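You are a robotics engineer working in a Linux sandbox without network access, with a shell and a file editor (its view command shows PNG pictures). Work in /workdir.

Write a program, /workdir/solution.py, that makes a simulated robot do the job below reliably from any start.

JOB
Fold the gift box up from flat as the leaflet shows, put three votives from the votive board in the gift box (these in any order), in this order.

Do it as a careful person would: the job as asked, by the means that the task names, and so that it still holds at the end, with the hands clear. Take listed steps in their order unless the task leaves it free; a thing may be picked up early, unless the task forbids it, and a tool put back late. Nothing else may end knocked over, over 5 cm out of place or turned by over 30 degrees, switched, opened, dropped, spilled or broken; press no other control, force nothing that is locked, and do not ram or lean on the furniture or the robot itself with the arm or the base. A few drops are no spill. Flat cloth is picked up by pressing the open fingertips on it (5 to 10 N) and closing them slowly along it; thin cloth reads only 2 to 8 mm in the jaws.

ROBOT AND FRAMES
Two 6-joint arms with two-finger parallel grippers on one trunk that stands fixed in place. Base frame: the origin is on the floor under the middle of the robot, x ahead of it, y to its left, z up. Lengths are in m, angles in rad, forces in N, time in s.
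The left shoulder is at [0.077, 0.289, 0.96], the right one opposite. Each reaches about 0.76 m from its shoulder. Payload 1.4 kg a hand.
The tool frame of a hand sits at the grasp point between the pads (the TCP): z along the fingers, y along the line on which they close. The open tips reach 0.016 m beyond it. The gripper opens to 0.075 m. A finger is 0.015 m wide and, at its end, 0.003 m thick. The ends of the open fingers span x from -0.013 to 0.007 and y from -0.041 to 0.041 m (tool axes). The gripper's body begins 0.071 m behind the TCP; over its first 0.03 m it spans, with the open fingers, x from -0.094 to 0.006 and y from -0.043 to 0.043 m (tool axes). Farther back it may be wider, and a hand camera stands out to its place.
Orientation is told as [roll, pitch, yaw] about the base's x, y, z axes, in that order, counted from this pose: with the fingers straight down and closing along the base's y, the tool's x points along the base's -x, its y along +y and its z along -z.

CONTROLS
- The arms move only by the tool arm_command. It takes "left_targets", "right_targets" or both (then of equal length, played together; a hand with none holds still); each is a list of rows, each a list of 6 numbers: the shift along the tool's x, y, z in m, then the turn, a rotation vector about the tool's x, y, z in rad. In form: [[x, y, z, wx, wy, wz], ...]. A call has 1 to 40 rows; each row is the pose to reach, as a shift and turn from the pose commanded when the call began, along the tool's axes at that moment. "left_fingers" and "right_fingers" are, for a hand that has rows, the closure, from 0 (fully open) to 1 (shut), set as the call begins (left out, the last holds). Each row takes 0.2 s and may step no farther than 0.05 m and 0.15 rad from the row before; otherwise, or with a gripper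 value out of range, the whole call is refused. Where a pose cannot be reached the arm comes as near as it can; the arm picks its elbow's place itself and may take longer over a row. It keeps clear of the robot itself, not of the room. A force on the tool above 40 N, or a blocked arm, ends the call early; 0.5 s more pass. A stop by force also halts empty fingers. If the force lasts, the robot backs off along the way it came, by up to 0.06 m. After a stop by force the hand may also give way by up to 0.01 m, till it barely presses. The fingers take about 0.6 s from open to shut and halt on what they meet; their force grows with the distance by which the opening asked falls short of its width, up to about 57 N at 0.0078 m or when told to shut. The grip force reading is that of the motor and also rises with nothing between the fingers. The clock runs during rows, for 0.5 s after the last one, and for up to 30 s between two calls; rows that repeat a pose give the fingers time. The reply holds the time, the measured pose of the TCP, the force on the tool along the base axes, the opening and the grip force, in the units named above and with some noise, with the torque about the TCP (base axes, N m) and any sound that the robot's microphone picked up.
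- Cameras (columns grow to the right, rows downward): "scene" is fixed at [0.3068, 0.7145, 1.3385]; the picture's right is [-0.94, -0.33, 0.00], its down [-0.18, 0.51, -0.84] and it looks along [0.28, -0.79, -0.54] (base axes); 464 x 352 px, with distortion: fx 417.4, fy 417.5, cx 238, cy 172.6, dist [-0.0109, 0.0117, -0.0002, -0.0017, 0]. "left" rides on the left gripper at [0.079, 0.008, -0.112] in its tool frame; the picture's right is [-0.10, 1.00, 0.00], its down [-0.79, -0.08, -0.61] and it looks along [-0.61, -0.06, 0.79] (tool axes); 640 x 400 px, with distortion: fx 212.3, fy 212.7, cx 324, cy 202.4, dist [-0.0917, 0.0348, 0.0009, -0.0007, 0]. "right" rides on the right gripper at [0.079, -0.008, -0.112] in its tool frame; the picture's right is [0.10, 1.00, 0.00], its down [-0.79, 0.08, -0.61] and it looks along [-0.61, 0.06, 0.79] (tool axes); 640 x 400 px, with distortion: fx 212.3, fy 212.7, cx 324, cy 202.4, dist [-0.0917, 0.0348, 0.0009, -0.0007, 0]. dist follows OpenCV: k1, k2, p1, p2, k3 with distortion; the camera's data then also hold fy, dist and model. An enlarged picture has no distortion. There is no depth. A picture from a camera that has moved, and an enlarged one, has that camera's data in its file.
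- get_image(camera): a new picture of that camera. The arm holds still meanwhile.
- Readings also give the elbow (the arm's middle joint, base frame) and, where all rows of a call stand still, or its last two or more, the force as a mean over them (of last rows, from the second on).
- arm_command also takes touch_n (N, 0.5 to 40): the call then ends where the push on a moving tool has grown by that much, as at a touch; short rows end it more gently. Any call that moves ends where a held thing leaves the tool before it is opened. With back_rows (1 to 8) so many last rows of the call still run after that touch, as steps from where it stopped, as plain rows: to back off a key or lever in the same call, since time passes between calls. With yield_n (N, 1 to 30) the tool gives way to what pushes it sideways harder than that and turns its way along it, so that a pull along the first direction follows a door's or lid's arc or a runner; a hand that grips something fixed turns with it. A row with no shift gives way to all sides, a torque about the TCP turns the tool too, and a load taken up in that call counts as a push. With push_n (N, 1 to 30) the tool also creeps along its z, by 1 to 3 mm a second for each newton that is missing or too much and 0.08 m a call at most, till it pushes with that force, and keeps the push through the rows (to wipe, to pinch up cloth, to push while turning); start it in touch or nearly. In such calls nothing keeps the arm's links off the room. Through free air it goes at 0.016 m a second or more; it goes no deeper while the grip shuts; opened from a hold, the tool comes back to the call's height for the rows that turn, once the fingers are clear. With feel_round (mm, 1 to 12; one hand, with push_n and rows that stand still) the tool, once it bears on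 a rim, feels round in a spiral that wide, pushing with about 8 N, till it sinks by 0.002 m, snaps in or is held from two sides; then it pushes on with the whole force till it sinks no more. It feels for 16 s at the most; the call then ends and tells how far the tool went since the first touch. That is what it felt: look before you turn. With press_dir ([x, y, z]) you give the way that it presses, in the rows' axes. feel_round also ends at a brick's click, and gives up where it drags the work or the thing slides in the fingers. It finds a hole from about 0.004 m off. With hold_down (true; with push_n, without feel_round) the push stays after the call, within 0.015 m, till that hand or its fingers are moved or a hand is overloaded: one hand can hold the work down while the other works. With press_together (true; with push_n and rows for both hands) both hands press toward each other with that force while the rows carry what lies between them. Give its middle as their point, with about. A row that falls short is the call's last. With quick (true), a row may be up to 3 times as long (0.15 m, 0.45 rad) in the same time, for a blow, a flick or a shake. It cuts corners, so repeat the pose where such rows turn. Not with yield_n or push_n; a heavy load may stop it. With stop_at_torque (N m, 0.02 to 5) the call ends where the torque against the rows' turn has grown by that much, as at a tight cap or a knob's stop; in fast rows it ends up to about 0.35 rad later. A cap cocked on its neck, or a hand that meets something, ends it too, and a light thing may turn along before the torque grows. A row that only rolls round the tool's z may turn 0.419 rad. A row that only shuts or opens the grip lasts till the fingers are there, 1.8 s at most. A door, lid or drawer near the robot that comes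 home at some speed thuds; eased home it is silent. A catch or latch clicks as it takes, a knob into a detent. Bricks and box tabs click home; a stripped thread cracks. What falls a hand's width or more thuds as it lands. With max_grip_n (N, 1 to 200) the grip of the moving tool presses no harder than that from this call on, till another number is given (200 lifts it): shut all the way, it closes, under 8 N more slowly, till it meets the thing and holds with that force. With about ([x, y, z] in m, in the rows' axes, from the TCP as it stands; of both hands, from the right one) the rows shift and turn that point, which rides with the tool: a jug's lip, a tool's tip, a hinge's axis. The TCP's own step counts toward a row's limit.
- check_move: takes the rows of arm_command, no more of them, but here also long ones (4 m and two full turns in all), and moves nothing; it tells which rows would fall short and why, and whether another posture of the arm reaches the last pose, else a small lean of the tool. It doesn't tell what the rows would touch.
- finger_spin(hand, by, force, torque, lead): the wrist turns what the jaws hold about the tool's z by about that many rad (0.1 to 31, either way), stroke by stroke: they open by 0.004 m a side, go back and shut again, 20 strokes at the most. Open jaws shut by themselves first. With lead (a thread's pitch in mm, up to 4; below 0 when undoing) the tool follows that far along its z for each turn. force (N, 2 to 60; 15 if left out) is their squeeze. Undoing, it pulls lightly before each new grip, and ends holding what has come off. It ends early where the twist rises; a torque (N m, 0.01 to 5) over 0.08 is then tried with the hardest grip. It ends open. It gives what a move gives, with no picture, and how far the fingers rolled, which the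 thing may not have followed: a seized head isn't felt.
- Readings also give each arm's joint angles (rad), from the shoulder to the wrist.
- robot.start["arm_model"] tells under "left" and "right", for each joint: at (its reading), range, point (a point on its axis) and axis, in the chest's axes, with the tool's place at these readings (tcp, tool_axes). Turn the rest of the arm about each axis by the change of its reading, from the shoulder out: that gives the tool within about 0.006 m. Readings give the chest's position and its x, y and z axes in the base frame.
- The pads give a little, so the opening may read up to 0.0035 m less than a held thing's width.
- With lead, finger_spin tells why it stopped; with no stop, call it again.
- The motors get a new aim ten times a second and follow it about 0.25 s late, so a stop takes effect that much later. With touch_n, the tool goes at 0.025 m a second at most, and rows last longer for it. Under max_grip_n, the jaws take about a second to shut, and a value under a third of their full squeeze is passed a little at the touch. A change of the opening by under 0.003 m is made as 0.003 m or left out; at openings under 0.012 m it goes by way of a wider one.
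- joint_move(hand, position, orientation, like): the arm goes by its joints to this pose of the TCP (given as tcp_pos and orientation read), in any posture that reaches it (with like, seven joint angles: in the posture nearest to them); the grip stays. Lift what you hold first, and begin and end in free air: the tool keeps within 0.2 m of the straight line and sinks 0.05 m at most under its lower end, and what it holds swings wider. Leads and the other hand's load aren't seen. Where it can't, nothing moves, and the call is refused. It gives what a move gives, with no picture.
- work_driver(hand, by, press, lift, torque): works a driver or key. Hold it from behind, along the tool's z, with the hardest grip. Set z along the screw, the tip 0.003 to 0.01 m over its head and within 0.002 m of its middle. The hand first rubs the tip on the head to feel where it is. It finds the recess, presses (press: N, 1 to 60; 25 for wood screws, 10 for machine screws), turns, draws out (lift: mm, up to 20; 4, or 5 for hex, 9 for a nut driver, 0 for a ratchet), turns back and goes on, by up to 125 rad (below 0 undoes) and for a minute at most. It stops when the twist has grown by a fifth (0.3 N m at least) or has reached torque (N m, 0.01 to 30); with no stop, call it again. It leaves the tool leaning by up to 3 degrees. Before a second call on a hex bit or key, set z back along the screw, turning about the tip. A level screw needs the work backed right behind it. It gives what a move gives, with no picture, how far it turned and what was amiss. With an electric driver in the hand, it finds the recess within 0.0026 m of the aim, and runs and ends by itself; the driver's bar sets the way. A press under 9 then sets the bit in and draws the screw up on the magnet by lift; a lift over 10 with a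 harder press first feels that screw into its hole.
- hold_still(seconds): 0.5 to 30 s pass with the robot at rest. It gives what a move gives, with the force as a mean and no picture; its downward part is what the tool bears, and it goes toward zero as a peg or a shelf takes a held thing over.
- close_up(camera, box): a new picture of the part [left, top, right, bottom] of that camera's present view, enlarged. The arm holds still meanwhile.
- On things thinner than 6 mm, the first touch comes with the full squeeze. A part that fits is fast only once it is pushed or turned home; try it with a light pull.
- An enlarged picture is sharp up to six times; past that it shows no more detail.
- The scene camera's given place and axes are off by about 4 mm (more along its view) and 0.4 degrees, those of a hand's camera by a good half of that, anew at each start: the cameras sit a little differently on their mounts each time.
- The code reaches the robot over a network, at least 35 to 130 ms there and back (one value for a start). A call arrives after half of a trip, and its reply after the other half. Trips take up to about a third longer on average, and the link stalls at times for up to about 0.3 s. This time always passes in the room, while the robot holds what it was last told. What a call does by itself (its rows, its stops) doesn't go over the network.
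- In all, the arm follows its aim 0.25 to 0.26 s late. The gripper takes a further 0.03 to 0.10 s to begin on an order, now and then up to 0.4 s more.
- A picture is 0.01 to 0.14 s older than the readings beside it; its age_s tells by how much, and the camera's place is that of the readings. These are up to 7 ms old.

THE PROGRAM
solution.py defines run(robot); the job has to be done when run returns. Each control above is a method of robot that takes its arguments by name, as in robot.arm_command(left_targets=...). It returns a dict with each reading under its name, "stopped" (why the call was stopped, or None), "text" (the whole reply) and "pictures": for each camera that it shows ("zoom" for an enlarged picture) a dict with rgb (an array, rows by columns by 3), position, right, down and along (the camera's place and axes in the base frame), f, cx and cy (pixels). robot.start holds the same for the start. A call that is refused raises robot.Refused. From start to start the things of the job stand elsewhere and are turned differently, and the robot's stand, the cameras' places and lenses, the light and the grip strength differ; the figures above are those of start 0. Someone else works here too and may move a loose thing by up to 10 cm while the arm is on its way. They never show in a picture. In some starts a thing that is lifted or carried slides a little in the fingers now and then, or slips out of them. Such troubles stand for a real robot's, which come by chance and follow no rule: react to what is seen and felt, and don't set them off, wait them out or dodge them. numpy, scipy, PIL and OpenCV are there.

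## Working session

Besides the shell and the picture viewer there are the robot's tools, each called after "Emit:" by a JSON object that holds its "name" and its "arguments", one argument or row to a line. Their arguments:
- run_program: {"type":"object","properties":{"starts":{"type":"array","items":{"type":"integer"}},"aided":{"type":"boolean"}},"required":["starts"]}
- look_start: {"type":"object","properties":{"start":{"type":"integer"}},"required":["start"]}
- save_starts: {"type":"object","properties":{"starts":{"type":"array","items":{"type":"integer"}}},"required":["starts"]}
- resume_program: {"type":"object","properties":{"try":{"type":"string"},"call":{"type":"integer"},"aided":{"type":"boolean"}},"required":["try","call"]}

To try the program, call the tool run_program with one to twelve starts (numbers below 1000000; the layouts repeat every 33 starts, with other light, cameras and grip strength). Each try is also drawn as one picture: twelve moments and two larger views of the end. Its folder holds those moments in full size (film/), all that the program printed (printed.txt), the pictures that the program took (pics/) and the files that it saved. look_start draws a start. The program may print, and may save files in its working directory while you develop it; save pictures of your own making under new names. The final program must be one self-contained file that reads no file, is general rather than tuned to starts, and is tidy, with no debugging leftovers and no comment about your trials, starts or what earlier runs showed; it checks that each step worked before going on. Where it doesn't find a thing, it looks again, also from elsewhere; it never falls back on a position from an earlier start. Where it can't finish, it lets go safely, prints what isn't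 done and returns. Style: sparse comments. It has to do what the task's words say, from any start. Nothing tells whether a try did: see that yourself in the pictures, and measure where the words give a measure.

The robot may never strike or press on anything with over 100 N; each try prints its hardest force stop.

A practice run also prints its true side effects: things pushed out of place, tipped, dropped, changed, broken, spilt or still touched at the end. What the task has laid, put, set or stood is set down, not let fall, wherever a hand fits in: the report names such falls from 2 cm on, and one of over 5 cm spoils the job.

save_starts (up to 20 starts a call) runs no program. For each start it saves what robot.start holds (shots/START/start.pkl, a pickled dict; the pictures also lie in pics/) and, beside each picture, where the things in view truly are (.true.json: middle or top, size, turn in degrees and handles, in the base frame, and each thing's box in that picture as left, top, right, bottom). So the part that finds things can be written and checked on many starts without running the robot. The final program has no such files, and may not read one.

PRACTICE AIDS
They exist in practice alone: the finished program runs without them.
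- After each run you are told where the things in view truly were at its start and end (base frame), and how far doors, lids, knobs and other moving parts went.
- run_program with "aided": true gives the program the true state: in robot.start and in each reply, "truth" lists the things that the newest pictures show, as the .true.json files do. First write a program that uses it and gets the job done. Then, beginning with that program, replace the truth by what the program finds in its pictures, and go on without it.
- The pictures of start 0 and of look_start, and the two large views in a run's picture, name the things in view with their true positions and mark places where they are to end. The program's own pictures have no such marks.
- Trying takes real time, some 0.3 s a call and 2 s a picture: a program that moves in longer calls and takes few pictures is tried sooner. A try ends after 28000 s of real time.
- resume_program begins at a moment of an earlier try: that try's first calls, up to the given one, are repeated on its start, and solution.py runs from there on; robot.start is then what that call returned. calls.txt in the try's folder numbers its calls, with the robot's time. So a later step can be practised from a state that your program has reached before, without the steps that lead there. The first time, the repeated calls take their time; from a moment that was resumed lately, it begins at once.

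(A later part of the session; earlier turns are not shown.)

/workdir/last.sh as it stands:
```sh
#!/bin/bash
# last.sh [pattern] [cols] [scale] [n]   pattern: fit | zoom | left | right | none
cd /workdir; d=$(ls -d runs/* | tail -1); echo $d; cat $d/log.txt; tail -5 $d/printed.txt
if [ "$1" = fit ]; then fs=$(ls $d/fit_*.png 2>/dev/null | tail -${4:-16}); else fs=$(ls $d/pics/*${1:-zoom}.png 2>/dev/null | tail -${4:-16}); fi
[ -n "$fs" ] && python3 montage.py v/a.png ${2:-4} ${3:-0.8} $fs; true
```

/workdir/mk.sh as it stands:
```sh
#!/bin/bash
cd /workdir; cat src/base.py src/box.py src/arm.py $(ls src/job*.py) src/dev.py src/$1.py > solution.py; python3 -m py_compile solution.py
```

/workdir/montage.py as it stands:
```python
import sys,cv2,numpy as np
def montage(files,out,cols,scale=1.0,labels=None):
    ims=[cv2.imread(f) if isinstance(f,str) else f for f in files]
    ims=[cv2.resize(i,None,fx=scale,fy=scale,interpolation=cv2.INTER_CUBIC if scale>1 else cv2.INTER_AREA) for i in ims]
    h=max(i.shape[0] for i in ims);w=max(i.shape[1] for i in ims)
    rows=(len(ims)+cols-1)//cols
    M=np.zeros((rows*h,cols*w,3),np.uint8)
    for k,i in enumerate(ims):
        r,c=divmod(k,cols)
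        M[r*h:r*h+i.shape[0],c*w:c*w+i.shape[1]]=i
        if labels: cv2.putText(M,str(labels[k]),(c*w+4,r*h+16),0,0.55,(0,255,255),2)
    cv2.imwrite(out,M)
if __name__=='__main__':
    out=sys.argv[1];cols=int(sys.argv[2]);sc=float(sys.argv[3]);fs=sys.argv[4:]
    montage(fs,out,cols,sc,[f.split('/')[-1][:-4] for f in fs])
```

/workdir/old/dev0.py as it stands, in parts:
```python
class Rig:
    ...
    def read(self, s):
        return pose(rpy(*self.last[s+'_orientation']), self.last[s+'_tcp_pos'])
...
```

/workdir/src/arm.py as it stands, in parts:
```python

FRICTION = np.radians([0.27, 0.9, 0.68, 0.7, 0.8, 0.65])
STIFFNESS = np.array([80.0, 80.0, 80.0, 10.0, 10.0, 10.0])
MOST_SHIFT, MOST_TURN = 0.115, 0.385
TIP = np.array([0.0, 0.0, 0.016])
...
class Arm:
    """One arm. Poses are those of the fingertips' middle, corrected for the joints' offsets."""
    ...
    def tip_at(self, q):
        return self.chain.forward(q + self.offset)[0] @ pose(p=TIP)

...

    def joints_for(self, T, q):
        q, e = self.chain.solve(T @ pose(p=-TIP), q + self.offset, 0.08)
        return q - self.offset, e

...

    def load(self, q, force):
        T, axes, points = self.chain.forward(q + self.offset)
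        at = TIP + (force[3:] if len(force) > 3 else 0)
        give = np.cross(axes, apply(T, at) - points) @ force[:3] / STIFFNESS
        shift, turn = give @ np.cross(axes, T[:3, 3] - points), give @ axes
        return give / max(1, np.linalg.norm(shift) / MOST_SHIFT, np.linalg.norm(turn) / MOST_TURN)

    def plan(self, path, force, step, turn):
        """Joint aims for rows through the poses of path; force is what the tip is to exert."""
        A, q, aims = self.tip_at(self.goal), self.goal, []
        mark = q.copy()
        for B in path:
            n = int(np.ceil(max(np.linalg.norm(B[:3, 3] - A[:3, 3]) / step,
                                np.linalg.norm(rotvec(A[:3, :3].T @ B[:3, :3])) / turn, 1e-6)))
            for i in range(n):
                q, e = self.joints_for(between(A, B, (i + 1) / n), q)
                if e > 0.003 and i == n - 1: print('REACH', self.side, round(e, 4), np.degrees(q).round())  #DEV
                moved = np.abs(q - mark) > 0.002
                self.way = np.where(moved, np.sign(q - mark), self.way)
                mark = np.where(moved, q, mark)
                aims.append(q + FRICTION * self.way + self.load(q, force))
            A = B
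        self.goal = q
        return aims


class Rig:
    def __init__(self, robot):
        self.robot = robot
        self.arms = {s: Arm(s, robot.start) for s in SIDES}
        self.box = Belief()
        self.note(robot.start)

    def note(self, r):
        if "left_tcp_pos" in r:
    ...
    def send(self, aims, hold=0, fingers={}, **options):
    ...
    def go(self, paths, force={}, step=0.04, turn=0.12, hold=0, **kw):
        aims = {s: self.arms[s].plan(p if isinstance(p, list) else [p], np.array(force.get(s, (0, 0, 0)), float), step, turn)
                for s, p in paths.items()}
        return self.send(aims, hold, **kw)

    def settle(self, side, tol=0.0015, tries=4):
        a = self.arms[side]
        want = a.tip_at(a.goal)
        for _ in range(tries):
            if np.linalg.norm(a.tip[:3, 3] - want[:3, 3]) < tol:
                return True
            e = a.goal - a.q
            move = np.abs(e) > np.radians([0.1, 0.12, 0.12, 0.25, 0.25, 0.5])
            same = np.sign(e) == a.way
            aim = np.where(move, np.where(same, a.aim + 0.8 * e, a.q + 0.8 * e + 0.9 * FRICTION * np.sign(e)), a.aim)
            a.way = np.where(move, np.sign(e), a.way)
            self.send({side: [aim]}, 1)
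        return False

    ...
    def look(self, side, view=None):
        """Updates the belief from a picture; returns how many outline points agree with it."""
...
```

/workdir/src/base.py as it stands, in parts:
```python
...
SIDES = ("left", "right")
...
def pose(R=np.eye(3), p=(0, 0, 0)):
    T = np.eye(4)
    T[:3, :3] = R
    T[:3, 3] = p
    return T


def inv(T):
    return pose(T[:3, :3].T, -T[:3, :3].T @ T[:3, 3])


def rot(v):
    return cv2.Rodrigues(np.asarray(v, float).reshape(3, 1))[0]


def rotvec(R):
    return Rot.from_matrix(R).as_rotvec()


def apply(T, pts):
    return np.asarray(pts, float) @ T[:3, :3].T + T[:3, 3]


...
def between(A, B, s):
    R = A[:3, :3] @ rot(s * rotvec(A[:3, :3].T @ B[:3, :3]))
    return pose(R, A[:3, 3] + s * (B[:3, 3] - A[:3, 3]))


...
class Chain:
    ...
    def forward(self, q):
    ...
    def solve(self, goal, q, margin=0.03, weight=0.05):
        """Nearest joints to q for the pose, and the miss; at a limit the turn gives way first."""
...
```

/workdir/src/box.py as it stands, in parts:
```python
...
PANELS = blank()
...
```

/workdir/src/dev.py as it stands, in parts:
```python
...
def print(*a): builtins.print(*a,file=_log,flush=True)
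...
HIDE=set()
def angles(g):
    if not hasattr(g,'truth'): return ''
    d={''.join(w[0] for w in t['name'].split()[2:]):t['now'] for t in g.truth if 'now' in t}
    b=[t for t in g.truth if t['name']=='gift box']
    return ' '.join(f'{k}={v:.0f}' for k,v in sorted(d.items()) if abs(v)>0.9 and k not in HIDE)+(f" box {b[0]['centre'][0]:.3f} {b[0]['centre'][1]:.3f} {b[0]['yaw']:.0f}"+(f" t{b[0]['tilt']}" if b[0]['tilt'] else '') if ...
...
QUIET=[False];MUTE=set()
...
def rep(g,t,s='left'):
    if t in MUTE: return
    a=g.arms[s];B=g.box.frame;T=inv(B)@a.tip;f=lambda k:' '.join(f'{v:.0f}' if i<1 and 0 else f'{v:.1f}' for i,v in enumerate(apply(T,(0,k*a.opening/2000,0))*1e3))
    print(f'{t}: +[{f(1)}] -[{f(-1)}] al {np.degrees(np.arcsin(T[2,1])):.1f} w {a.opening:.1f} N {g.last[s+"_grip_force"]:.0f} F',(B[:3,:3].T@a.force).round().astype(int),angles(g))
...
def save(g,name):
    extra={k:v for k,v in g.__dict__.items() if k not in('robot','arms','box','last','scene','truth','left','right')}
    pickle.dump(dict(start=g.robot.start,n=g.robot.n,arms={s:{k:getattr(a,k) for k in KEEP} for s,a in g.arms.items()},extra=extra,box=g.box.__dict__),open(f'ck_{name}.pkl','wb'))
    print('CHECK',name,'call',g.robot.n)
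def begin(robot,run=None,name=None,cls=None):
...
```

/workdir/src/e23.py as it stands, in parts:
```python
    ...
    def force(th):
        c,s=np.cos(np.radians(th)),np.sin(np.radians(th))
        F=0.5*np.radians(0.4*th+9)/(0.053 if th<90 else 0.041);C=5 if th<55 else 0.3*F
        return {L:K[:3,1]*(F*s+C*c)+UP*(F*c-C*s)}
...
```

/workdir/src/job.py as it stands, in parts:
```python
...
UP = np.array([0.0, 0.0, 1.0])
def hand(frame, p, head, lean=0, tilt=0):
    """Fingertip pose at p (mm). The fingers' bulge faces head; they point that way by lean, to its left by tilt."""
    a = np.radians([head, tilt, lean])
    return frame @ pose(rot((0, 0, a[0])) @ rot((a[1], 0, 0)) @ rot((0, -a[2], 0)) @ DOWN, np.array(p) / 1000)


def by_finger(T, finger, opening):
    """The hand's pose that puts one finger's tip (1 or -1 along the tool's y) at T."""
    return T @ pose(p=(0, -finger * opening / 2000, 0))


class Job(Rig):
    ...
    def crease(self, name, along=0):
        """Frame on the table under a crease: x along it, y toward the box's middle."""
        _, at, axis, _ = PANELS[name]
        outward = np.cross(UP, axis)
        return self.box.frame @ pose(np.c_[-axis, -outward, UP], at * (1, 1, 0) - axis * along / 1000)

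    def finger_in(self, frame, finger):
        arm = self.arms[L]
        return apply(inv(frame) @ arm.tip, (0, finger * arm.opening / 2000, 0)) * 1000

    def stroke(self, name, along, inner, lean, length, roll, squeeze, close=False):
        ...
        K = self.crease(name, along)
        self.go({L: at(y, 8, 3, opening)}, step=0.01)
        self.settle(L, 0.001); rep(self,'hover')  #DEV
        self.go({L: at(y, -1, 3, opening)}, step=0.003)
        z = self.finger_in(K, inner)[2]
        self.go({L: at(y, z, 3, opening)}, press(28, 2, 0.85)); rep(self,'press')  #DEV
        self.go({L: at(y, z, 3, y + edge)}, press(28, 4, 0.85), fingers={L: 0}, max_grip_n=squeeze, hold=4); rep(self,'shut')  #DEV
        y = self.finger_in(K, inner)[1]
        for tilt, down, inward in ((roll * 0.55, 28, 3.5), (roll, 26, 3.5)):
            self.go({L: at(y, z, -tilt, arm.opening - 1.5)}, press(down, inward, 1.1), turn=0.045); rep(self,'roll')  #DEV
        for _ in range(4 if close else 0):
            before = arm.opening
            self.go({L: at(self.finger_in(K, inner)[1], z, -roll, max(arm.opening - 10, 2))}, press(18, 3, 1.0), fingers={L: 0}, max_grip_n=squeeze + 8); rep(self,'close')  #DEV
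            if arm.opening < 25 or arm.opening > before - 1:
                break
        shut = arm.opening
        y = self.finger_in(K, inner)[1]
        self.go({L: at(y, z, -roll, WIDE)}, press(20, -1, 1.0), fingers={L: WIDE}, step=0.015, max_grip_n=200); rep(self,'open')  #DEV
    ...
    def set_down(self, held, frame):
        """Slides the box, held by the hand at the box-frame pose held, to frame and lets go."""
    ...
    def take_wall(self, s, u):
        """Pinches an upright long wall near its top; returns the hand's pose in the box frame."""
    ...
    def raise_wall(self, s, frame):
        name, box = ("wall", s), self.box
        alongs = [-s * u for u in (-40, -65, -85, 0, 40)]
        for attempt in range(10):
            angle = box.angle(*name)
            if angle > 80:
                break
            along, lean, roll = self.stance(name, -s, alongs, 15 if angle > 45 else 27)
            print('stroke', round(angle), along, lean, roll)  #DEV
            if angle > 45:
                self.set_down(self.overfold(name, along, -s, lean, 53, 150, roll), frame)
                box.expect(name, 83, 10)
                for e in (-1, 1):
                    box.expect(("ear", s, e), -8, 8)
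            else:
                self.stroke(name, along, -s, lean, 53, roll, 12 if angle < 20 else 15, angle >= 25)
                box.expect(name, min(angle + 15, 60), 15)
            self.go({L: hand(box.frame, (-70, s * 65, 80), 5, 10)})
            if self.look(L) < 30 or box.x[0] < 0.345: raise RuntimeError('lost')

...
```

Emit:
{"name": "resume_program", "arguments": {
  "try": "046_start12",
  "call": 142
}}

```text
start 12: the program crashed; ended at 258 s after 64 calls; force stops 0; side effects: fair box is still touched; picture: runs/047_start12/film.png
truly, at the start (base frame, m): gift box middle [0.442, 0.194, 0.741], turned -88.0 degrees; votive middle [0.404, -0.104, 0.769], turned -88.0 degrees; gift box inside top [0.446, 0.194, 0.743], turned -88.0 degrees; votive middle [0.578, -0.098, 0.769], turned -88.0 degrees; votive middle [0.491, -0.101, 0.769], turned -88.0 degrees; gift box front wall middle [0.359, 0.191, 0.741], turned to -0.0 degrees (shut 90.0, open 0.0); gift box right front ear middle [0.365, 0.066, 0.741], turned to -0.0 degrees (shut 90.0, open 0.0); gift box left front ear middle [0.355, 0.315, 0.741], turned to -0.0 degrees (shut 90.0, open 0.0); gift box right outer wall middle [0.447, 0.064, 0.741], turned to 0.0 degrees (shut 90.0, open 0.0); gift box right wall top middle [0.449, 0.034, 0.741], turned to -0.0 degrees (shut 90.0, open 0.0); gift box left outer wall middle [0.436, 0.324, 0.741], turned to 0.0 degrees (shut 90.0, open 0.0); gift box right inner wall middle [0.45, 0.005, 0.741], turned to -0.0 degrees (shut 90.0, open 0.0); gift box left wall top middle [0.435, 0.354, 0.741], turned to -0.0 degrees (shut 90.0, open 0.0); gift box back wall middle [0.525, 0.198, 0.741], turned to -0.0 degrees (shut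 90.0, open 0.0); gift box left inner wall middle [0.434, 0.383, 0.741], turned to -0.0 degrees (shut 90.0, open 0.0); gift box right back ear middle [0.529, 0.073, 0.741], turned to -0.0 degrees (shut 90.0, open 0.0)
truly, at the end (base frame, m): gift box middle [0.372, 0.184, 0.741], turned -91.0 degrees; votive middle [0.404, -0.104, 0.769], turned -88.0 degrees; gift box inside top [0.376, 0.184, 0.743], turned -91.0 degrees; votive middle [0.578, -0.098, 0.769], turned -88.0 degrees; votive middle [0.491, -0.101, 0.769], turned -88.0 degrees; gift box left outer wall middle [0.374, 0.314, 0.742], turned to 0.1 degrees (shut 90.0, open 0.0); gift box back wall middle [0.454, 0.183, 0.748], turned to 13.3 degrees (shut 90.0, open 0.0); gift box left back ear middle [0.455, 0.307, 0.747], turned to 0.0 degrees (shut 90.0, open 0.0); gift box front wall middle [0.311, 0.185, 0.768], turned to 81.7 degrees (shut 90.0, open 0.0); gift box left wall top middle [0.374, 0.344, 0.742], turned to -0.0 degrees (shut 90.0, open 0.0); gift box left front ear middle [0.31, 0.31, 0.766], turned to -9.0 degrees (shut 90.0, open 0.0); gift box left inner wall middle [0.375, 0.373, 0.742], turned to 0.0 degrees (shut 90.0, open 0.0); gift box right inner wall middle [0.369, -0.005, 0.742], turned to 0.0 degrees (shut 90.0, open 0.0); gift box right wall top middle [0.369, 0.024, 0.742], turned to -0.0 degrees (shut 90.0, open 0.0); gift box right front ear middle [0.306, 0.061, 0.766], turned to -9.0 degrees (shut 90.0, open 0.0); gift box right outer wall middle [0.37, 0.054, 0.742], turned to 0.1 degrees (shut 90.0, open 0.0)
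truly, parts that move: gift box front wall turns from 90 (shut) to 0 (open) degrees: -0 at the start, -0 to 83 on the way, 81.7 at the end; gift box right front ear turns from 90 (shut) to 0 (open) degrees: -0 at the start, -9 to -0 on the way, -9 at the end; gift box left front ear turns from 90 (shut) to 0 (open) degrees: -0 at the start, -9 to -0 on the way, -9 at the end; gift box right outer wall turns from 90 (shut) to 0 (open) degrees: 0 at the start, 0 to 0.1 on the way, 0.1 at the end; gift box right wall top turns from 90 (shut) to 0 (open) degrees: -0 at the start, -0 to -0 on the way, -0 at the end; gift box left outer wall turns from 90 (shut) to 0 (open) degrees: 0 at the start, 0 to 0.2 on the way, 0.1 at the end; gift box right inner wall turns from 90 (shut) to 0 (open) degrees: -0 at the start, -0 to -0 on the way, 0 at the end; gift box left wall top turns from 90 (shut) to 0 (open) degrees: -0 at the start, -0 to -0 on the way, -0 at the end
Traceback (most recent call last):
  File "solution.py", line 832, in run
    r=g.go({L:T},{L:-P*UP},**extra)
  File "solution.py", line 500, in go
    return self.send(aims, hold, **kw)
           ~~~~~~~~~^^^^^^^^^^^^^^^^^^
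  File "solution.py", line 490, in send
    raise RuntimeError("short")
RuntimeError: short
```

```bash
cd /workdir && ./last.sh none | cut -c1-220
```

```text
runs/047_start12
90 0 0 {} 38 ['0.061/0.07/30', '0.062/0.07/30', '0.065/0.07/32']
90 25 0 {} 38 ['0.119/0.40/24', '0.127/0.43/26', '0.134/0.46/28']
90 0 35 {} 38 ['0.094/0.30/31', '0.099/0.32/33', '0.104/0.34/34']
  TEXT left hand out of reach, approached as far as the arm can: row 1 (row 1: the arm would meet the robot's body; short by 0.007 m and 0.035 rad)
    return self.send(aims, hold, **kw)
           ~~~~~~~~~^^^^^^^^^^^^^^^^^^
  File "solution.py", line 490, in send
    raise RuntimeError("short")
RuntimeError: short
```

```bash
cd /workdir && python3 - <<'E'
s=open('src/arm.py').read()
s=s.replace("MOST_SHIFT, MOST_TURN = 0.115, 0.385","MOST_SHIFT, MOST_TURN = 0.132, 0.45")
old=s[s.index("    def load(self"):s.index("    def plan(self")]
new='''    def lead(self, q, force):
        """How far the aim has to lie beyond q to overcome friction and exert the force, as far as the arm allows."""
        T, axes, points = self.chain.forward(q + self.offset)
        at = TIP + (force[3:] if len(force) > 3 else 0)
        give = np.cross(axes, apply(T, at) - points) @ force[:3] / STIFFNESS
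        while True:
            lead = give + FRICTION * self.way
            if (np.linalg.norm(lead @ np.cross(axes, T[:3, 3] - points)) < MOST_SHIFT
                    and np.linalg.norm(lead @ axes) < MOST_TURN):
                return lead
            give *= 0.98

'''
s=s.replace(old,new).replace("q + FRICTION * self.way + self.load(q, force)","q + self.lead(q, force)")
open('src/arm.py','w').write(s)
E
cat > src/e24.py <<'E'
def run(robot):
    g=begin(robot,'046','rcal');robot=g.robot;HIDE.update(["fw","lfe","rfe"]);QUIET[0]=True
    g.go({R:hand(g.box.frame,(220,-10,130),172,33)})
    g.go({L:hand(g.box.frame,(-60,40,100),0,0)},turn=.14)
    name=('wall',1);along=30;inner=-1;lean=3;y=18;tilt=3;P=28;H=3.5;N=14
    arm,K=g.arms[L],g.crease(name,along);opening=74.5
    def at(y, z, tilt, opening,yaw=0): return by_finger(hand(K, (0, y, z), 90 - 90 * inner+yaw, lean, inner * tilt), inner, opening)
    def press(down, inward, share): return {L: np.r_[K[:3, 1] * inward - UP * down, 0, inner * (share - 0.5) * arm.opening / 1000, 0]}
    g.go({L:[at(y,44,tilt,opening),at(y,24,tilt,opening)]},step=0.02,fingers={L:opening},max_grip_n=200);g.look(L);K=g.crease(name,along)
    g.go({L:at(y,8,tilt,opening)});g.settle(L,0.001)
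    g.go({L:at(y,-1,tilt,opening)},step=0.003);z=g.finger_in(K,inner)[2]
    g.go({L:at(y,z,tilt,opening)},press(P,2,0.85))
    g.go({L:at(y,z,tilt,y+52)},press(P,4,0.85),fingers={L:0},max_grip_n=N,hold=4);rep(g,'shut')
    y=g.finger_in(K,inner)[1]
    g.go({L:at(y,z,-10,arm.opening-1.5)},press(P,H,1.1),turn=.045);rep(g,'roll');save(g,'rolled')
    for i in range(8):
        g.go({L:at(y,z,-10,arm.opening-2,11*(-1)**i)},press(P,H,1.0),turn=.08);rep(g,'dither')
        if arm.opening<28: break
E
./mk.sh e24
```

```text
(no output)
```

Emit:
{"name": "resume_program", "arguments": {
  "try": "046_start12",
  "call": 142,
  "aided": true
}}

```text
start 12: the program crashed; ended at 205 s after 8 calls; force stops 0; side effects: none; picture: runs/048_start12/film.png
truly, at the start (base frame, m): gift box middle [0.442, 0.194, 0.741], turned -88.0 degrees; votive middle [0.404, -0.104, 0.769], turned -88.0 degrees; gift box inside top [0.446, 0.194, 0.743], turned -88.0 degrees; votive middle [0.578, -0.098, 0.769], turned -88.0 degrees; votive middle [0.491, -0.101, 0.769], turned -88.0 degrees; gift box front wall middle [0.359, 0.191, 0.741], turned to -0.0 degrees (shut 90.0, open 0.0); gift box right front ear middle [0.365, 0.066, 0.741], turned to -0.0 degrees (shut 90.0, open 0.0); gift box left front ear middle [0.355, 0.315, 0.741], turned to -0.0 degrees (shut 90.0, open 0.0); gift box right outer wall middle [0.447, 0.064, 0.741], turned to 0.0 degrees (shut 90.0, open 0.0); gift box right wall top middle [0.449, 0.034, 0.741], turned to -0.0 degrees (shut 90.0, open 0.0); gift box left outer wall middle [0.436, 0.324, 0.741], turned to 0.0 degrees (shut 90.0, open 0.0); gift box right inner wall middle [0.45, 0.005, 0.741], turned to -0.0 degrees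 (shut 90.0, open 0.0); gift box left wall top middle [0.435, 0.354, 0.741], turned to -0.0 degrees (shut 90.0, open 0.0); gift box back wall middle [0.525, 0.198, 0.741], turned to -0.0 degrees (shut 90.0, open 0.0); gift box left inner wall middle [0.434, 0.383, 0.741], turned to -0.0 degrees (shut 90.0, open 0.0); gift box right back ear middle [0.529, 0.073, 0.741], turned to -0.0 degrees (shut 90.0, open 0.0)
truly, at the end (base frame, m): gift box middle [0.372, 0.183, 0.742], turned -91.0 degrees; votive middle [0.404, -0.104, 0.769], turned -88.0 degrees; gift box inside top [0.376, 0.183, 0.743], turned -91.0 degrees; votive middle [0.578, -0.098, 0.769], turned -88.0 degrees; votive middle [0.491, -0.101, 0.769], turned -88.0 degrees; gift box left back ear middle [0.455, 0.307, 0.747], turned to 0.0 degrees (shut 90.0, open 0.0); gift box back wall middle [0.454, 0.182, 0.748], turned to 13.3 degrees (shut 90.0, open 0.0); gift box left outer wall middle [0.374, 0.313, 0.742], turned to -0.0 degrees (shut 90.0, open 0.0); gift box left wall top middle [0.374, 0.343, 0.741], turned to -0.0 degrees (shut 90.0, open 0.0); gift box left front ear middle [0.31, 0.309, 0.766], turned to -9.1 degrees (shut 90.0, open 0.0); gift box front wall middle [0.311, 0.184, 0.768], turned to 81.4 degrees (shut 90.0, open 0.0); gift box right inner wall middle [0.369, -0.006, 0.742], turned to 0.0 degrees (shut 90.0, open 0.0); gift box left inner wall middle [0.375, 0.373, 0.741], turned to 0.0 degrees (shut 90.0, open 0.0); gift box right wall top middle [0.37, 0.024, 0.742], turned to -0.0 degrees (shut 90.0, open 0.0); gift box right front ear middle [0.306, 0.06, 0.766], turned to -9.0 degrees (shut 90.0, open 0.0); gift box right outer wall middle [0.37, 0.053, 0.742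], turned to 0.1 degrees (shut 90.0, open 0.0)
truly, parts that move: gift box front wall turns from 90 (shut) to 0 (open) degrees: -0 at the start, -0 to 82.6 on the way, 81.4 at the end; gift box right front ear turns from 90 (shut) to 0 (open) degrees: -0 at the start, -9 to -0 on the way, -9 at the end; gift box left front ear turns from 90 (shut) to 0 (open) degrees: -0 at the start, -9.1 to -0 on the way, -9.1 at the end; gift box right outer wall turns from 90 (shut) to 0 (open) degrees: 0 at the start, 0 to 0.1 on the way, 0.1 at the end; gift box right wall top turns from 90 (shut) to 0 (open) degrees: -0 at the start, -0 to -0 on the way, -0 at the end; gift box left outer wall turns from 90 (shut) to 0 (open) degrees: 0 at the start, 0 to 0.2 on the way, -0 at the end; gift box right inner wall turns from 90 (shut) to 0 (open) degrees: -0 at the start, -0 to -0 on the way, 0 at the end; gift box left wall top turns from 90 (shut) to 0 (open) degrees: -0 at the start, -0 to -0 on the way, -0 at the end
Traceback (most recent call last):
  File "solution.py", line 836, in run
    g.go({L:at(y,z,tilt,y+52)},press(P,4,0.85),fingers={L:0},max_grip_n=N,hold=4);rep(g,'shut')
    ~~~~^^^^^^^^^^^^^^^^^^^^^^^^^^^^^^^^^^^^^^^^^^^^^^^^^^^^^^^^^^^^^^^^^^^^^^^^^
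  File "solution.py", line 505, in go
    return self.send(aims, hold, **kw)
           ~~~~~~~~~^^^^^^^^^^^^^^^^^^
  File "solution.py", line 495, in send
    raise RuntimeError("short")
RuntimeError: short
```

```bash
cd /workdir && ./last.sh none | cut -c1-220
```

```text
runs/048_start12
REACH left 0.1052 [-20.  63.  99.  85.   7. 115.]
REACH left 0.1006 [-14.  75.  86.  85.   7. 115.]
REACH left 0.1001 [-14.  79.  83.  85.   7. 115.]
  TEXT the left forearm leant on something, up to 41 N
  TEXT hardest press of base, trunk or arm so far: 38 N
  TEXT stopped in row 10 (left hand): the arm was blocked (forearm on something outside); the commanded pose is now the measured one
REACH left 0.0992 [-14.  82.  82.  85.   7. 115.]
  TEXT the left forearm leant on something, up to 44 N
  TEXT hardest press of base, trunk or arm so far: 43 N
  TEXT stopped in row 7 (left hand): the arm was blocked (forearm on something outside); the commanded pose is now the measured one
REACH left 0.1016 [-14.  79.  88.  85.   7. 115.]
  TEXT the left forearm leant on something, up to 43 N
  TEXT hardest press of base, trunk or arm so far: 43 N
  TEXT stopped in row 11 (left hand): the arm was blocked (forearm on something outside); the commanded pose is now the measured one
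REACH left 0.1003 [-14.  74.  88.  85.   7. 115.]
  TEXT the left forearm leant on something, up to 47 N
  TEXT hardest press of base, trunk or arm so far: 47 N
  TEXT stopped in row 5 (left hand): the arm was blocked (forearm on something outside); the commanded pose is now the measured one
REACH left 0.1026 [-14.  69.  95.  85.   7. 115.]
  TEXT left hand out of reach, approached as far as the arm can: row 1 (row 1: joint 4, 6 at its end (1 is at the shoulder); short by 0.038 m and 0.087 rad)
  TEXT the left forearm leant on something, up to 8 N
  TEXT hardest press of base, trunk or arm so far: 47 N
    return self.send(aims, hold, **kw)
           ~~~~~~~~~^^^^^^^^^^^^^^^^^^
  File "solution.py", line 495, in send
    raise RuntimeError("short")
RuntimeError: short
```

```bash
cd /workdir && python3 - <<'E'
s=open('src/arm.py').read()
s=s.replace('''FRICTION = np''','''class Trouble(Exception):
    pass


FRICTION = np''',1)
old=s[s.index("    def joints_for(self"):s.index("    def lead(self")]
new='''    def joints_for(self, T, q=None):
        """Joints for a fingertip pose, sought from q or from an easy posture; None where it is out of reach."""
        if q is None:
            d = T[:3, 3] - self.chain.point[0]
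            q = np.array([-np.arctan2(d[1], d[0]), 0.6, 1.6, 1.0, np.pi / 2, 0])
        q, miss = self.chain.solve(T @ pose(p=-TIP), q + self.offset, 0.06)
        return q - self.offset if miss < 0.001 else None

    def can(self, *poses):
        q = None
        for T in poses:
            q = self.joints_for(T, q)
            if q is None or q[2] < 0.5:
                return False
        return True

'''
s=s.replace(old,new)
old=s[s.index("    def plan(self"):s.index("class Rig")]
new='''    def follow(self, track, force):
        aims, mark = [], self.goal
        for q in track:
            moved = np.abs(q - mark) > 0.002
            self.way, mark = np.where(moved, np.sign(q - mark), self.way), np.where(moved, q, mark)
            aims.append(q + self.lead(q, force))
        self.goal = track[-1]
        return aims

    def plan(self, path, force, step, turn):
        """Joint aims for rows through the poses of path; force is what the tip is to exert."""
        A, track = self.tip_at(self.goal), [self.goal]
        for B in path:
            n = int(np.ceil(max(np.linalg.norm(B[:3, 3] - A[:3, 3]) / step,
                                np.linalg.norm(rotvec(A[:3, :3].T @ B[:3, :3])) / turn, 1e-6)))
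            for i in range(n):
                track.append(self.joints_for(between(A, B, (i + 1) / n), track[-1]))
                if track[-1] is None:
                    raise Trouble(f"a place is out of the {self.side} arm's reach")
            A = B
        return self.follow(track[1:], force)

    def flight(self, T):
        """Joint aims for a way through free air, on which the fingertips keep their height."""
        end = self.joints_for(T)
        if end is None:
            raise Trouble(f"a place is out of the {self.side} arm's reach")
        A, track = self.tip_at(self.goal), []
        for s in np.linspace(0, 1, int(np.abs((end - self.goal) * (3, 3, 3, 1, 1, 1)).max() / 0.14) + 2)[1:]:
            q = self.goal + s * (end - self.goal)
            straight = self.joints_for(pose(self.tip_at(q)[:3, :3], A[:3, 3] + s * (T[:3, 3] - A[:3, 3])), q)
            track.append(q if straight is None else straight)
        return self.follow(track, np.zeros(3))


'''
s=s.replace(old,new)
s=s.replace('''    def settle(self''','''    def fly(self, side, T, **options):
        return self.send({side: self.arms[side].flight(T)}, **options)

    def settle(self''').replace('raise RuntimeError("short")','raise Trouble("an arm fell short of its aim")')
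open('src/arm.py','w').write(s)
s=open('src/e24.py').read()
s=s.replace("g.go({L:hand(g.box.frame,(-60,40,100),0,0)},turn=.14)","g.fly(L,hand(g.box.frame,(-60,40,100),0,0))")
open('src/e24.py','w').write(s)
E
cat > /tmp/t3.py <<'E'
import sys,pickle;sys.path.insert(0,'/workdir')
exec(open('src/base.py').read()+open('src/box.py').read()+open('src/arm.py').read()+open('src/job.py').read())
st=pickle.load(open('shots/12/start.pkl','rb'))
for s in SIDES:
  a=Arm(s,st);B=pose(rot([0,0,-1.57]),[.38,.18 if s==L else -.1,.74])
  print([np.degrees(q).round() if q is not None else q for q in [a.joints_for(hand(B,(-60,40,100),h,l)) for h,l in((0,0),(90,30),(180,-15))]])
E
python3 /tmp/t3.py; ./mk.sh e24
```

```text
[array([ 16.,  28.,  99.,  53.,  90., -74.]), array([ 11.,  10., 127.,  14.,  96.,  10.]), array([ -5.,  27., 105.,  50.,  75.,  85.])]
[None, array([ 40.,  28., 101.,  28., 109.,  36.]), None]
```

Emit:
{"name": "resume_program", "arguments": {
  "try": "046_start12",
  "call": 142,
  "aided": true
}}

```text
start 12: the program ran to its end; ended at 223 s after 21 calls; force stops 0; side effects: fair box back is still touched; picture: runs/049_start12/film.png
truly, at the start (base frame, m): gift box middle [0.442, 0.194, 0.741], turned -88.0 degrees; votive middle [0.404, -0.104, 0.769], turned -88.0 degrees; gift box inside top [0.446, 0.194, 0.743], turned -88.0 degrees; votive middle [0.578, -0.098, 0.769], turned -88.0 degrees; votive middle [0.491, -0.101, 0.769], turned -88.0 degrees; gift box front wall middle [0.359, 0.191, 0.741], turned to -0.0 degrees (shut 90.0, open 0.0); gift box right front ear middle [0.365, 0.066, 0.741], turned to -0.0 degrees (shut 90.0, open 0.0); gift box left front ear middle [0.355, 0.315, 0.741], turned to -0.0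 degrees (shut 90.0, open 0.0); gift box right outer wall middle [0.447, 0.064, 0.741], turned to 0.0 degrees (shut 90.0, open 0.0); gift box right wall top middle [0.449, 0.034, 0.741], turned to -0.0 degrees (shut 90.0, open 0.0); gift box left outer wall middle [0.436, 0.324, 0.741], turned to 0.0 degrees (shut 90.0, open 0.0); gift box right inner wall middle [0.45, 0.005, 0.741], turned to -0.0 degrees (shut 90.0, open 0.0); gift box left wall top middle [0.435, 0.354, 0.741], turned to -0.0 degrees (shut 90.0, open 0.0); gift box back wall middle [0.525, 0.198, 0.741], turned to -0.0 degrees (shut 90.0, open 0.0); gift box left inner wall middle [0.434, 0.383, 0.741], turned to -0.0 degrees (shut 90.0, open 0.0); gift box right back ear middle [0.529, 0.073, 0.741], turned to -0.0 degrees (shut 90.0, open 0.0)
truly, at the end (base frame, m): gift box middle [0.351, 0.19, 0.741], turned -99.0 degrees; votive middle [0.404, -0.104, 0.769], turned -88.0 degrees; gift box inside top [0.355, 0.189, 0.743], turned -99.0 degrees; votive middle [0.578, -0.098, 0.769], turned -88.0 degrees; votive middle [0.491, -0.101, 0.769], turned -88.0 degrees; gift box back wall middle [0.43, 0.177, 0.754], turned to 28.6 degrees (shut 90.0, open 0.0); gift box left back ear middle [0.449, 0.3, 0.754], turned to 0.0 degrees (shut 90.0, open 0.0); gift box left outer wall middle [0.372, 0.318, 0.742], turned to 0.2 degrees (shut 90.0, open 0.0); gift box front wall middle [0.291, 0.2, 0.768], turned to 81.4 degrees (shut 90.0, open 0.0); gift box right inner wall middle [0.32, 0.003, 0.742], turned to -0.0 degrees (shut 90.0, open 0.0); gift box left wall top middle [0.377, 0.348, 0.742], turned to 0.0 degrees (shut 90.0, open 0.0); gift box right back ear middle [0.408, 0.054, 0.754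], turned to 0.0 degrees (shut 90.0, open 0.0); gift box right wall top middle [0.325, 0.032, 0.742], turned to -0.0 degrees (shut 90.0, open 0.0); gift box left front ear middle [0.308, 0.323, 0.766], turned to -9.0 degrees (shut 90.0, open 0.0); gift box right outer wall middle [0.329, 0.062, 0.742], turned to 0.1 degrees (shut 90.0, open 0.0); gift box left inner wall middle [0.382, 0.377, 0.742], turned to 0.0 degrees (shut 90.0, open 0.0)
truly, parts that move: gift box front wall turns from 90 (shut) to 0 (open) degrees: -0 at the start, -0 to 82.6 on the way, 81.4 at the end; gift box right front ear turns from 90 (shut) to 0 (open) degrees: -0 at the start, -9 to -0 on the way, -9 at the end; gift box left front ear turns from 90 (shut) to 0 (open) degrees: -0 at the start, -9 to -0 on the way, -9 at the end; gift box right outer wall turns from 90 (shut) to 0 (open) degrees: 0 at the start, 0 to 0.1 on the way, 0.1 at the end; gift box right wall top turns from 90 (shut) to 0 (open) degrees: -0 at the start, -0 to -0 on the way, -0 at the end; gift box left outer wall turns from 90 (shut) to 0 (open) degrees: 0 at the start, 0 to 0.2 on the way, 0.2 at the end; gift box right inner wall turns from 90 (shut) to 0 (open) degrees: -0 at the start, -0 to -0 on the way, -0 at the end; gift box left wall top turns from 90 (shut) to 0 (open) degrees: -0 at the start, -0 to -0 on the way, 0 at the end
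```

```bash
cd /workdir && ./last.sh none | cut -c1-220
```

```text
runs/049_start12
shut: +[-28.8 104.4 -2.1] -[-27.6 40.7 0.8] al -2.6 w 63.8 N 14 F [ 0  3 25] bw=13 box 0.373 0.184 -91
roll: +[-28.6 99.6 11.2] -[-27.6 38.3 0.6] al 9.8 w 62.2 N 14 F [ 0  5 25] bw=30 box 0.373 0.184 -91
CHECK rolled call 155
dither: +[-34.6 99.0 7.7] -[-30.0 38.0 -1.7] al 8.7 w 61.9 N 12 F [ 0  4 26] bw=30 box 0.373 0.184 -91
dither: +[-19.2 92.9 10.5] -[-26.9 36.7 0.8] al 9.7 w 57.6 N 15 F [ 2  5 24] bw=29 box 0.364 0.186 -96
dither: +[-34.8 92.9 6.4] -[-29.5 37.2 -2.2] al 8.7 w 56.6 N 10 F [ 0  3 27] bw=30 box 0.364 0.186 -96
dither: +[-19.8 90.7 10.3] -[-26.7 37.8 0.7] al 10.2 w 54.2 N 10 F [ 1  6 23] bw=31 box 0.362 0.187 -97
dither: +[-32.8 90.2 5.7] -[-28.5 38.7 -2.3] al 8.8 w 52.3 N 12 F [ 1  4 25] bw=30 box 0.360 0.188 -97
dither: +[-18.9 86.8 9.2] -[-26.1 39.0 0.2] al 10.5 w 49.2 N 12 F [ 1  5 24] bw=30 box 0.357 0.189 -99
dither: +[-31.1 85.8 5.0] -[-27.2 37.4 -2.4] al 8.6 w 49.2 N 11 F [-1  2 26] bw=29 box 0.355 0.188 -98
dither: +[-19.0 81.1 9.0] -[-25.6 34.2 1.1] al 9.5 w 48.0 N 12 F [ 1  4 25] bw=29 box 0.351 0.190 -99
```

```bash
cd /workdir
python3 - <<'E'
s=open('src/job.py').read()
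s=s.replace("""        for tilt, down, inward in ((roll * 0.55, 28, 3.5), (roll, 26, 3.5)):
            self.go({L: at(y, z, -tilt, arm.opening - 1.5)}, press(down, inward, 1.1), turn=0.045)""","""        for tilt, down, inward, turn in ((roll * 0.5, 28, 3.5, 0.04), (roll * 0.8, 27, 3, 0.02), (roll, 27, 2.5, 0.015)):
            self.go({L: at(y, z, -tilt, arm.opening - 1.5)}, press(down, inward, 1.1), turn=turn)""")
s=s.replace("15 if angle > 45 else 27)","15 if angle > 45 else 25)").replace("12 if angle < 20 else 15, angle >= 25)","12, angle >= 25)")
open('src/job.py','w').write(s)
E
cat > src/e24.py <<'E'
def run(robot):
    g=begin(robot,'046','rcal');robot=g.robot;HIDE.update(["fw","lfe","rfe"]);QUIET[0]=True;MUTE.update(['hover','press','open','off','shut'])
    g.go({R:hand(g.box.frame,(220,-10,130),172,33)})
    g.fly(L,hand(g.box.frame,(-60,40,100),0,0))
    F=pose(rot((0,0,-np.pi/2)),(0.41,0.18,g.box.x[2]))
    g.raise_wall(1,F);print(angles(g));save(g,'walls')
E
./mk.sh e24
```

```text
(no output)
```

Emit:
{"name": "resume_program", "arguments": {
  "try": "046_start12",
  "call": 142,
  "aided": true
}}

```text
start 12: the program crashed; ended at 287 s after 72 calls; force stops 0; side effects: none; picture: runs/050_start12/film.png
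truly, at the start (base frame, m): gift box middle [0.442, 0.194, 0.741], turned -88.0 degrees; votive middle [0.404, -0.104, 0.769], turned -88.0 degrees; gift box inside top [0.446, 0.194, 0.743], turned -88.0 degrees; votive middle [0.578, -0.098, 0.769], turned -88.0 degrees; votive middle [0.491, -0.101, 0.769], turned -88.0 degrees; gift box front wall middle [0.359, 0.191, 0.741], turned to -0.0 degrees (shut 90.0, open 0.0); gift box right front ear middle [0.365, 0.066, 0.741], turned to -0.0 degrees (shut 90.0, open 0.0); gift box left front ear middle [0.355, 0.315, 0.741], turned to -0.0 degrees (shut 90.0, open 0.0); gift box right outer wall middle [0.447, 0.064, 0.741], turned to 0.0 degrees (shut 90.0, open 0.0); gift box right wall top middle [0.449, 0.034, 0.741], turned to -0.0 degrees (shut 90.0, open 0.0); gift box left outer wall middle [0.436, 0.324, 0.741], turned to 0.0 degrees (shut 90.0, open 0.0); gift box right inner wall middle [0.45, 0.005, 0.741], turned to -0.0 degrees (shut 90.0, open 0.0); gift box left wall top middle [0.435, 0.354, 0.741], turned to -0.0 degrees (shut 90.0, open 0.0); gift box back wall middle [0.525, 0.198, 0.741], turned to -0.0 degrees (shut 90.0, open 0.0); gift box left inner wall middle [0.434, 0.383, 0.741], turned to -0.0 degrees (shut 90.0, open 0.0); gift box right back ear middle [0.529, 0.073, 0.741], turned to -0.0 degrees (shut 90.0, open 0.0)
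truly, at the end (base frame, m): gift box middle [0.33, 0.179, 0.741], turned -91.0 degrees; votive middle [0.404, -0.104, 0.769], turned -88.0 degrees; gift box inside top [0.334, 0.179, 0.743], turned -91.0 degrees; votive middle [0.578, -0.098, 0.769], turned -88.0 degrees; votive middle [0.491, -0.101, 0.769], turned -88.0 degrees; gift box left back ear middle [0.4, 0.303, 0.764], turned to 0.0 degrees (shut 90.0, open 0.0); gift box back wall middle [0.398, 0.178, 0.765], turned to 63.6 degrees (shut 90.0, open 0.0); gift box left outer wall middle [0.332, 0.309, 0.742], turned to 0.0 degrees (shut 90.0, open 0.0); gift box left wall top middle [0.333, 0.339, 0.742], turned to -0.0 degrees (shut 90.0, open 0.0); gift box right inner wall middle [0.326, -0.01, 0.742], turned to 0.0 degrees (shut 90.0, open 0.0); gift box right wall top middle [0.327, 0.019, 0.742], turned to 0.0 degrees (shut 90.0, open 0.0); gift box right back ear middle [0.395, 0.053, 0.764], turned to 0.0 degrees (shut 90.0, open 0.0); gift box left front ear middle [0.268, 0.305, 0.766], turned to -8.9 degrees (shut 90.0, open 0.0); gift box left inner wall middle [0.334, 0.368, 0.742], turned to -0.0 degrees (shut 90.0, open 0.0); gift box front wall middle [0.269, 0.181, 0.768], turned to 81.3 degrees (shut 90.0, open 0.0); gift box right outer wall middle [0.327, 0.049, 0.742], turned to 0.3 degrees (shut 90.0, open 0.0)
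truly, parts that move: gift box front wall turns from 90 (shut) to 0 (open) degrees: -0 at the start, -0 to 82.6 on the way, 81.3 at the end; gift box right front ear turns from 90 (shut) to 0 (open) degrees: -0 at the start, -9 to -0 on the way, -8.9 at the end; gift box left front ear turns from 90 (shut) to 0 (open) degrees: -0 at the start, -9 to -0 on the way, -8.9 at the end; gift box right outer wall turns from 90 (shut) to 0 (open) degrees: 0 at the start, 0 to 0.4 on the way, 0.3 at the end; gift box right wall top turns from 90 (shut) to 0 (open) degrees: -0 at the start, -0 to 0.1 on the way, 0 at the end; gift box left outer wall turns from 90 (shut) to 0 (open) degrees: 0 at the start, 0 to 0.2 on the way, 0 at the end; gift box right inner wall turns from 90 (shut) to 0 (open) degrees: -0 at the start, -0 to -0 on the way, 0 at the end; gift box left wall top turns from 90 (shut) to 0 (open) degrees: -0 at the start, -0 to -0 on the way, -0 at the end
Traceback (most recent call last):
  File "solution.py", line 856, in run
    g.raise_wall(1,F);print(angles(g));save(g,'walls')
    ~~~~~~~~~~~~^^^^^
  File "solution.py", line 753, in raise_wall
    if self.look(L) < 30 or box.x[0] < 0.345: raise RuntimeError('lost')
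                                              ^^^^^^^^^^^^^^^^^^^^^^^^^^
RuntimeError: lost
```

```bash
cd /workdir && ./last.sh none | cut -c1-220
```

```text
runs/050_start12
stroke 13 40 3 25
roll: +[-38.9 98.8 13.3] -[-39.0 40.4 0.7] al 12.2 w 59.8 N 14 F [-1  6 24] bw=32 box 0.374 0.184 -91
roll: +[-39.2 95.4 19.7] -[-39.2 40.1 0.4] al 19.2 w 58.6 N 8 F [ 0  5 22] bw=41 box 0.373 0.184 -91
roll: +[-38.9 92.9 23.2] -[-38.7 44.6 0.7] al 25.0 w 53.3 N 5 F [ 1  5 19] bw=45 box 0.372 0.184 -91
stroke 19 40 3 25
roll: +[-39.7 96.7 12.9] -[-38.9 38.1 0.1] al 12.3 w 60.0 N 10 F [ 1  4 24] bw=40 box 0.367 0.183 -91
roll: +[-40.0 93.0 19.2] -[-39.2 40.2 0.0] al 20.0 w 56.2 N 7 F [-1  6 22] bw=48 box 0.367 0.183 -91
roll: +[-38.0 85.2 20.7] -[-37.7 41.0 0.3] al 24.7 w 48.7 N 5 F [ 3  5 20] bw=48 box 0.358 0.182 -91
stroke 23 40 3 25
roll: +[-40.4 94.6 12.9] -[-39.4 38.2 0.4] al 12.5 w 57.8 N 8 F [-1  4 24] bw=45 box 0.356 0.182 -91
roll: +[-40.9 91.3 18.3] -[-39.8 41.9 0.2] al 20.1 w 52.6 N 7 F [-1  5 22] bw=53 box 0.356 0.182 -91
roll: +[-38.4 81.9 19.2] -[-37.8 40.6 0.2] al 24.7 w 45.4 N 11 F [ 0  6 18] bw=53 box 0.345 0.181 -91
stroke 28 40 3 25
roll: +[-39.1 68.9 5.7] -[-38.9 38.4 0.1] al 10.5 w 31.0 N 0 F [ 1  2 25] bw=81 box 0.345 0.180 -91
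roll: +[-39.4 50.7 3.8] -[-39.3 37.9 -0.3] al 17.6 w 13.4 N 11 F [ 0  5 23] bw=110 box 0.345 0.180 -91
roll: +[-38.5 42.0 1.7] -[-38.5 39.6 0.7] al 23.9 w 2.6 N 16 F [ 0  5 18] bw=115 box 0.336 0.180 -91
close: +[-38.0 40.7 2.0] -[-38.0 38.5 1.0] al 24.8 w 2.4 N 22 F [-1  6 13] bw=116 box 0.334 0.180 -91
    ~~~~~~~~~~~~^^^^^
  File "solution.py", line 753, in raise_wall
    if self.look(L) < 30 or box.x[0] < 0.345: raise RuntimeError('lost')
                                              ^^^^^^^^^^^^^^^^^^^^^^^^^^
RuntimeError: lost
```

```bash
cd /workdir
cat > /tmp/t3.py <<'E'
import sys,pickle;sys.path.insert(0,'/workdir')
exec(open('src/base.py').read()+open('src/box.py').read()+open('src/arm.py').read()+open('src/job.py').read())
st=pickle.load(open('shots/12/start.pkl','rb'))
a=Arm(L,st)
def pe(B,s,u,rho,lean=3,P=27,H=3):
    inner=-s
    _, at, axis, _ = PANELS['wall',s];out=np.cross(UP,axis)
    K=B@pose(np.c_[-axis,-out,UP],at*(1,1,0)+np.array([u/1000,0,0]))
    T=by_finger(hand(K,(0,17,3),90-90*inner,lean,-inner*rho),inner,58)
    q=a.joints_for(T)
    if q is None: return '    -    '
    T,axes,pts=a.chain.forward(q)
    give=np.cross(axes,apply(T,TIP+(0,inner*.6*.058,0))-pts)@(K[:3,1]*H-UP*P)/STIFFNESS
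    D=inv(T)@a.chain.forward(q+give)[0]
    return f'{np.linalg.norm(D[:3,3])*1e3:.0f}/{np.linalg.norm(rotvec(D[:3,:3])):.2f}'
for x in (.36,.42,.48):
  for y in (.05,.18,.3):
    print(x,y,[pe(pose(rot([0,0,np.radians(w)]),[x,y,.74]),1,-40,25) for w in (-120,-90,-70,-50,-30,0)],'front',pe(pose(rot([0,0,-1.57]),[x,y,.74]),-1,-40,25))
B=pose(rot([0,0,-1.57]),[.38,.18,.74])
print([pe(B,1,-40,25,l) for l in (-20,-10,0,10,20)],[pe(B,1,-40,25,3,27,h) for h in (0,3,6)])
E
python3 /tmp/t3.py
```

```text
0.36 0.05 ['165/0.52', '131/0.41', '104/0.32', '80/0.23', '65/0.16', '66/0.16'] front 69/0.17
0.36 0.18 ['159/0.53', '137/0.46', '112/0.38', '84/0.29', '61/0.21', '51/0.17'] front 67/0.22
0.36 0.3 ['    -    ', '150/0.50', '134/0.45', '109/0.37', '82/0.29', '50/0.18'] front 65/0.22
0.42 0.05 ['182/0.56', '151/0.46', '124/0.36', '99/0.26', '81/0.18', '75/0.14'] front 79/0.16
0.42 0.18 ['174/0.56', '154/0.49', '130/0.41', '103/0.32', '78/0.23', '60/0.15'] front 72/0.19
0.42 0.3 ['    -    ', '164/0.53', '148/0.48', '123/0.40', '96/0.31', '63/0.19'] front 69/0.20
0.48 0.05 ['200/0.59', '171/0.50', '145/0.40', '119/0.30', '99/0.20', '89/0.12'] front 90/0.12
0.48 0.18 ['190/0.58', '172/0.53', '149/0.45', '122/0.36', '97/0.26', '75/0.15'] front 82/0.17
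0.48 0.3 ['    -    ', '180/0.56', '163/0.51', '139/0.43', '112/0.33', '79/0.19'] front 79/0.17
['109/0.36', '121/0.40', '138/0.45', '152/0.50', '160/0.53'] ['118/0.37', '142/0.47', '167/0.56']
```

```bash
cd /workdir
python3 - <<'E'
s=open('src/job.py').read()
s=s.replace("(roll * 0.8, 27, 3, 0.02), (roll, 27, 2.5, 0.015)):","(roll, 28, 3.5, 0.025)):").replace("15 if angle > 45 else 25)","15 if angle > 45 else 27)").replace("box.x[0] < 0.345","box.x[0] < 0.335")
open('src/job.py','w').write(s)
E
cat > src/e24.py <<'E'
def run(robot):
    g=begin(robot,'046','rcal');robot=g.robot;HIDE.update(["fw","lfe","rfe"]);QUIET[0]=True;MUTE.update(['hover','press','open','off','shut'])
    g.go({R:hand(g.box.frame,(220,-60,130),172,33)})
    g.fly(L,hand(g.box.frame,(-40,-40,100),0,0))
    g.set_down(g.take_wall(-1,-20),pose(rot((0,0,np.radians(-62))),(0.405,0.19,g.box.x[2])))
    g.go({L:hand(g.box.frame,(-70,65,90),5,10)});g.look(L)
    F=pose(rot((0,0,np.radians(-95))),(0.395,0.19,g.box.x[2]))
    g.raise_wall(1,F);print(angles(g));save(g,'walls')
E
./mk.sh e24
```

```text
(no output)
```

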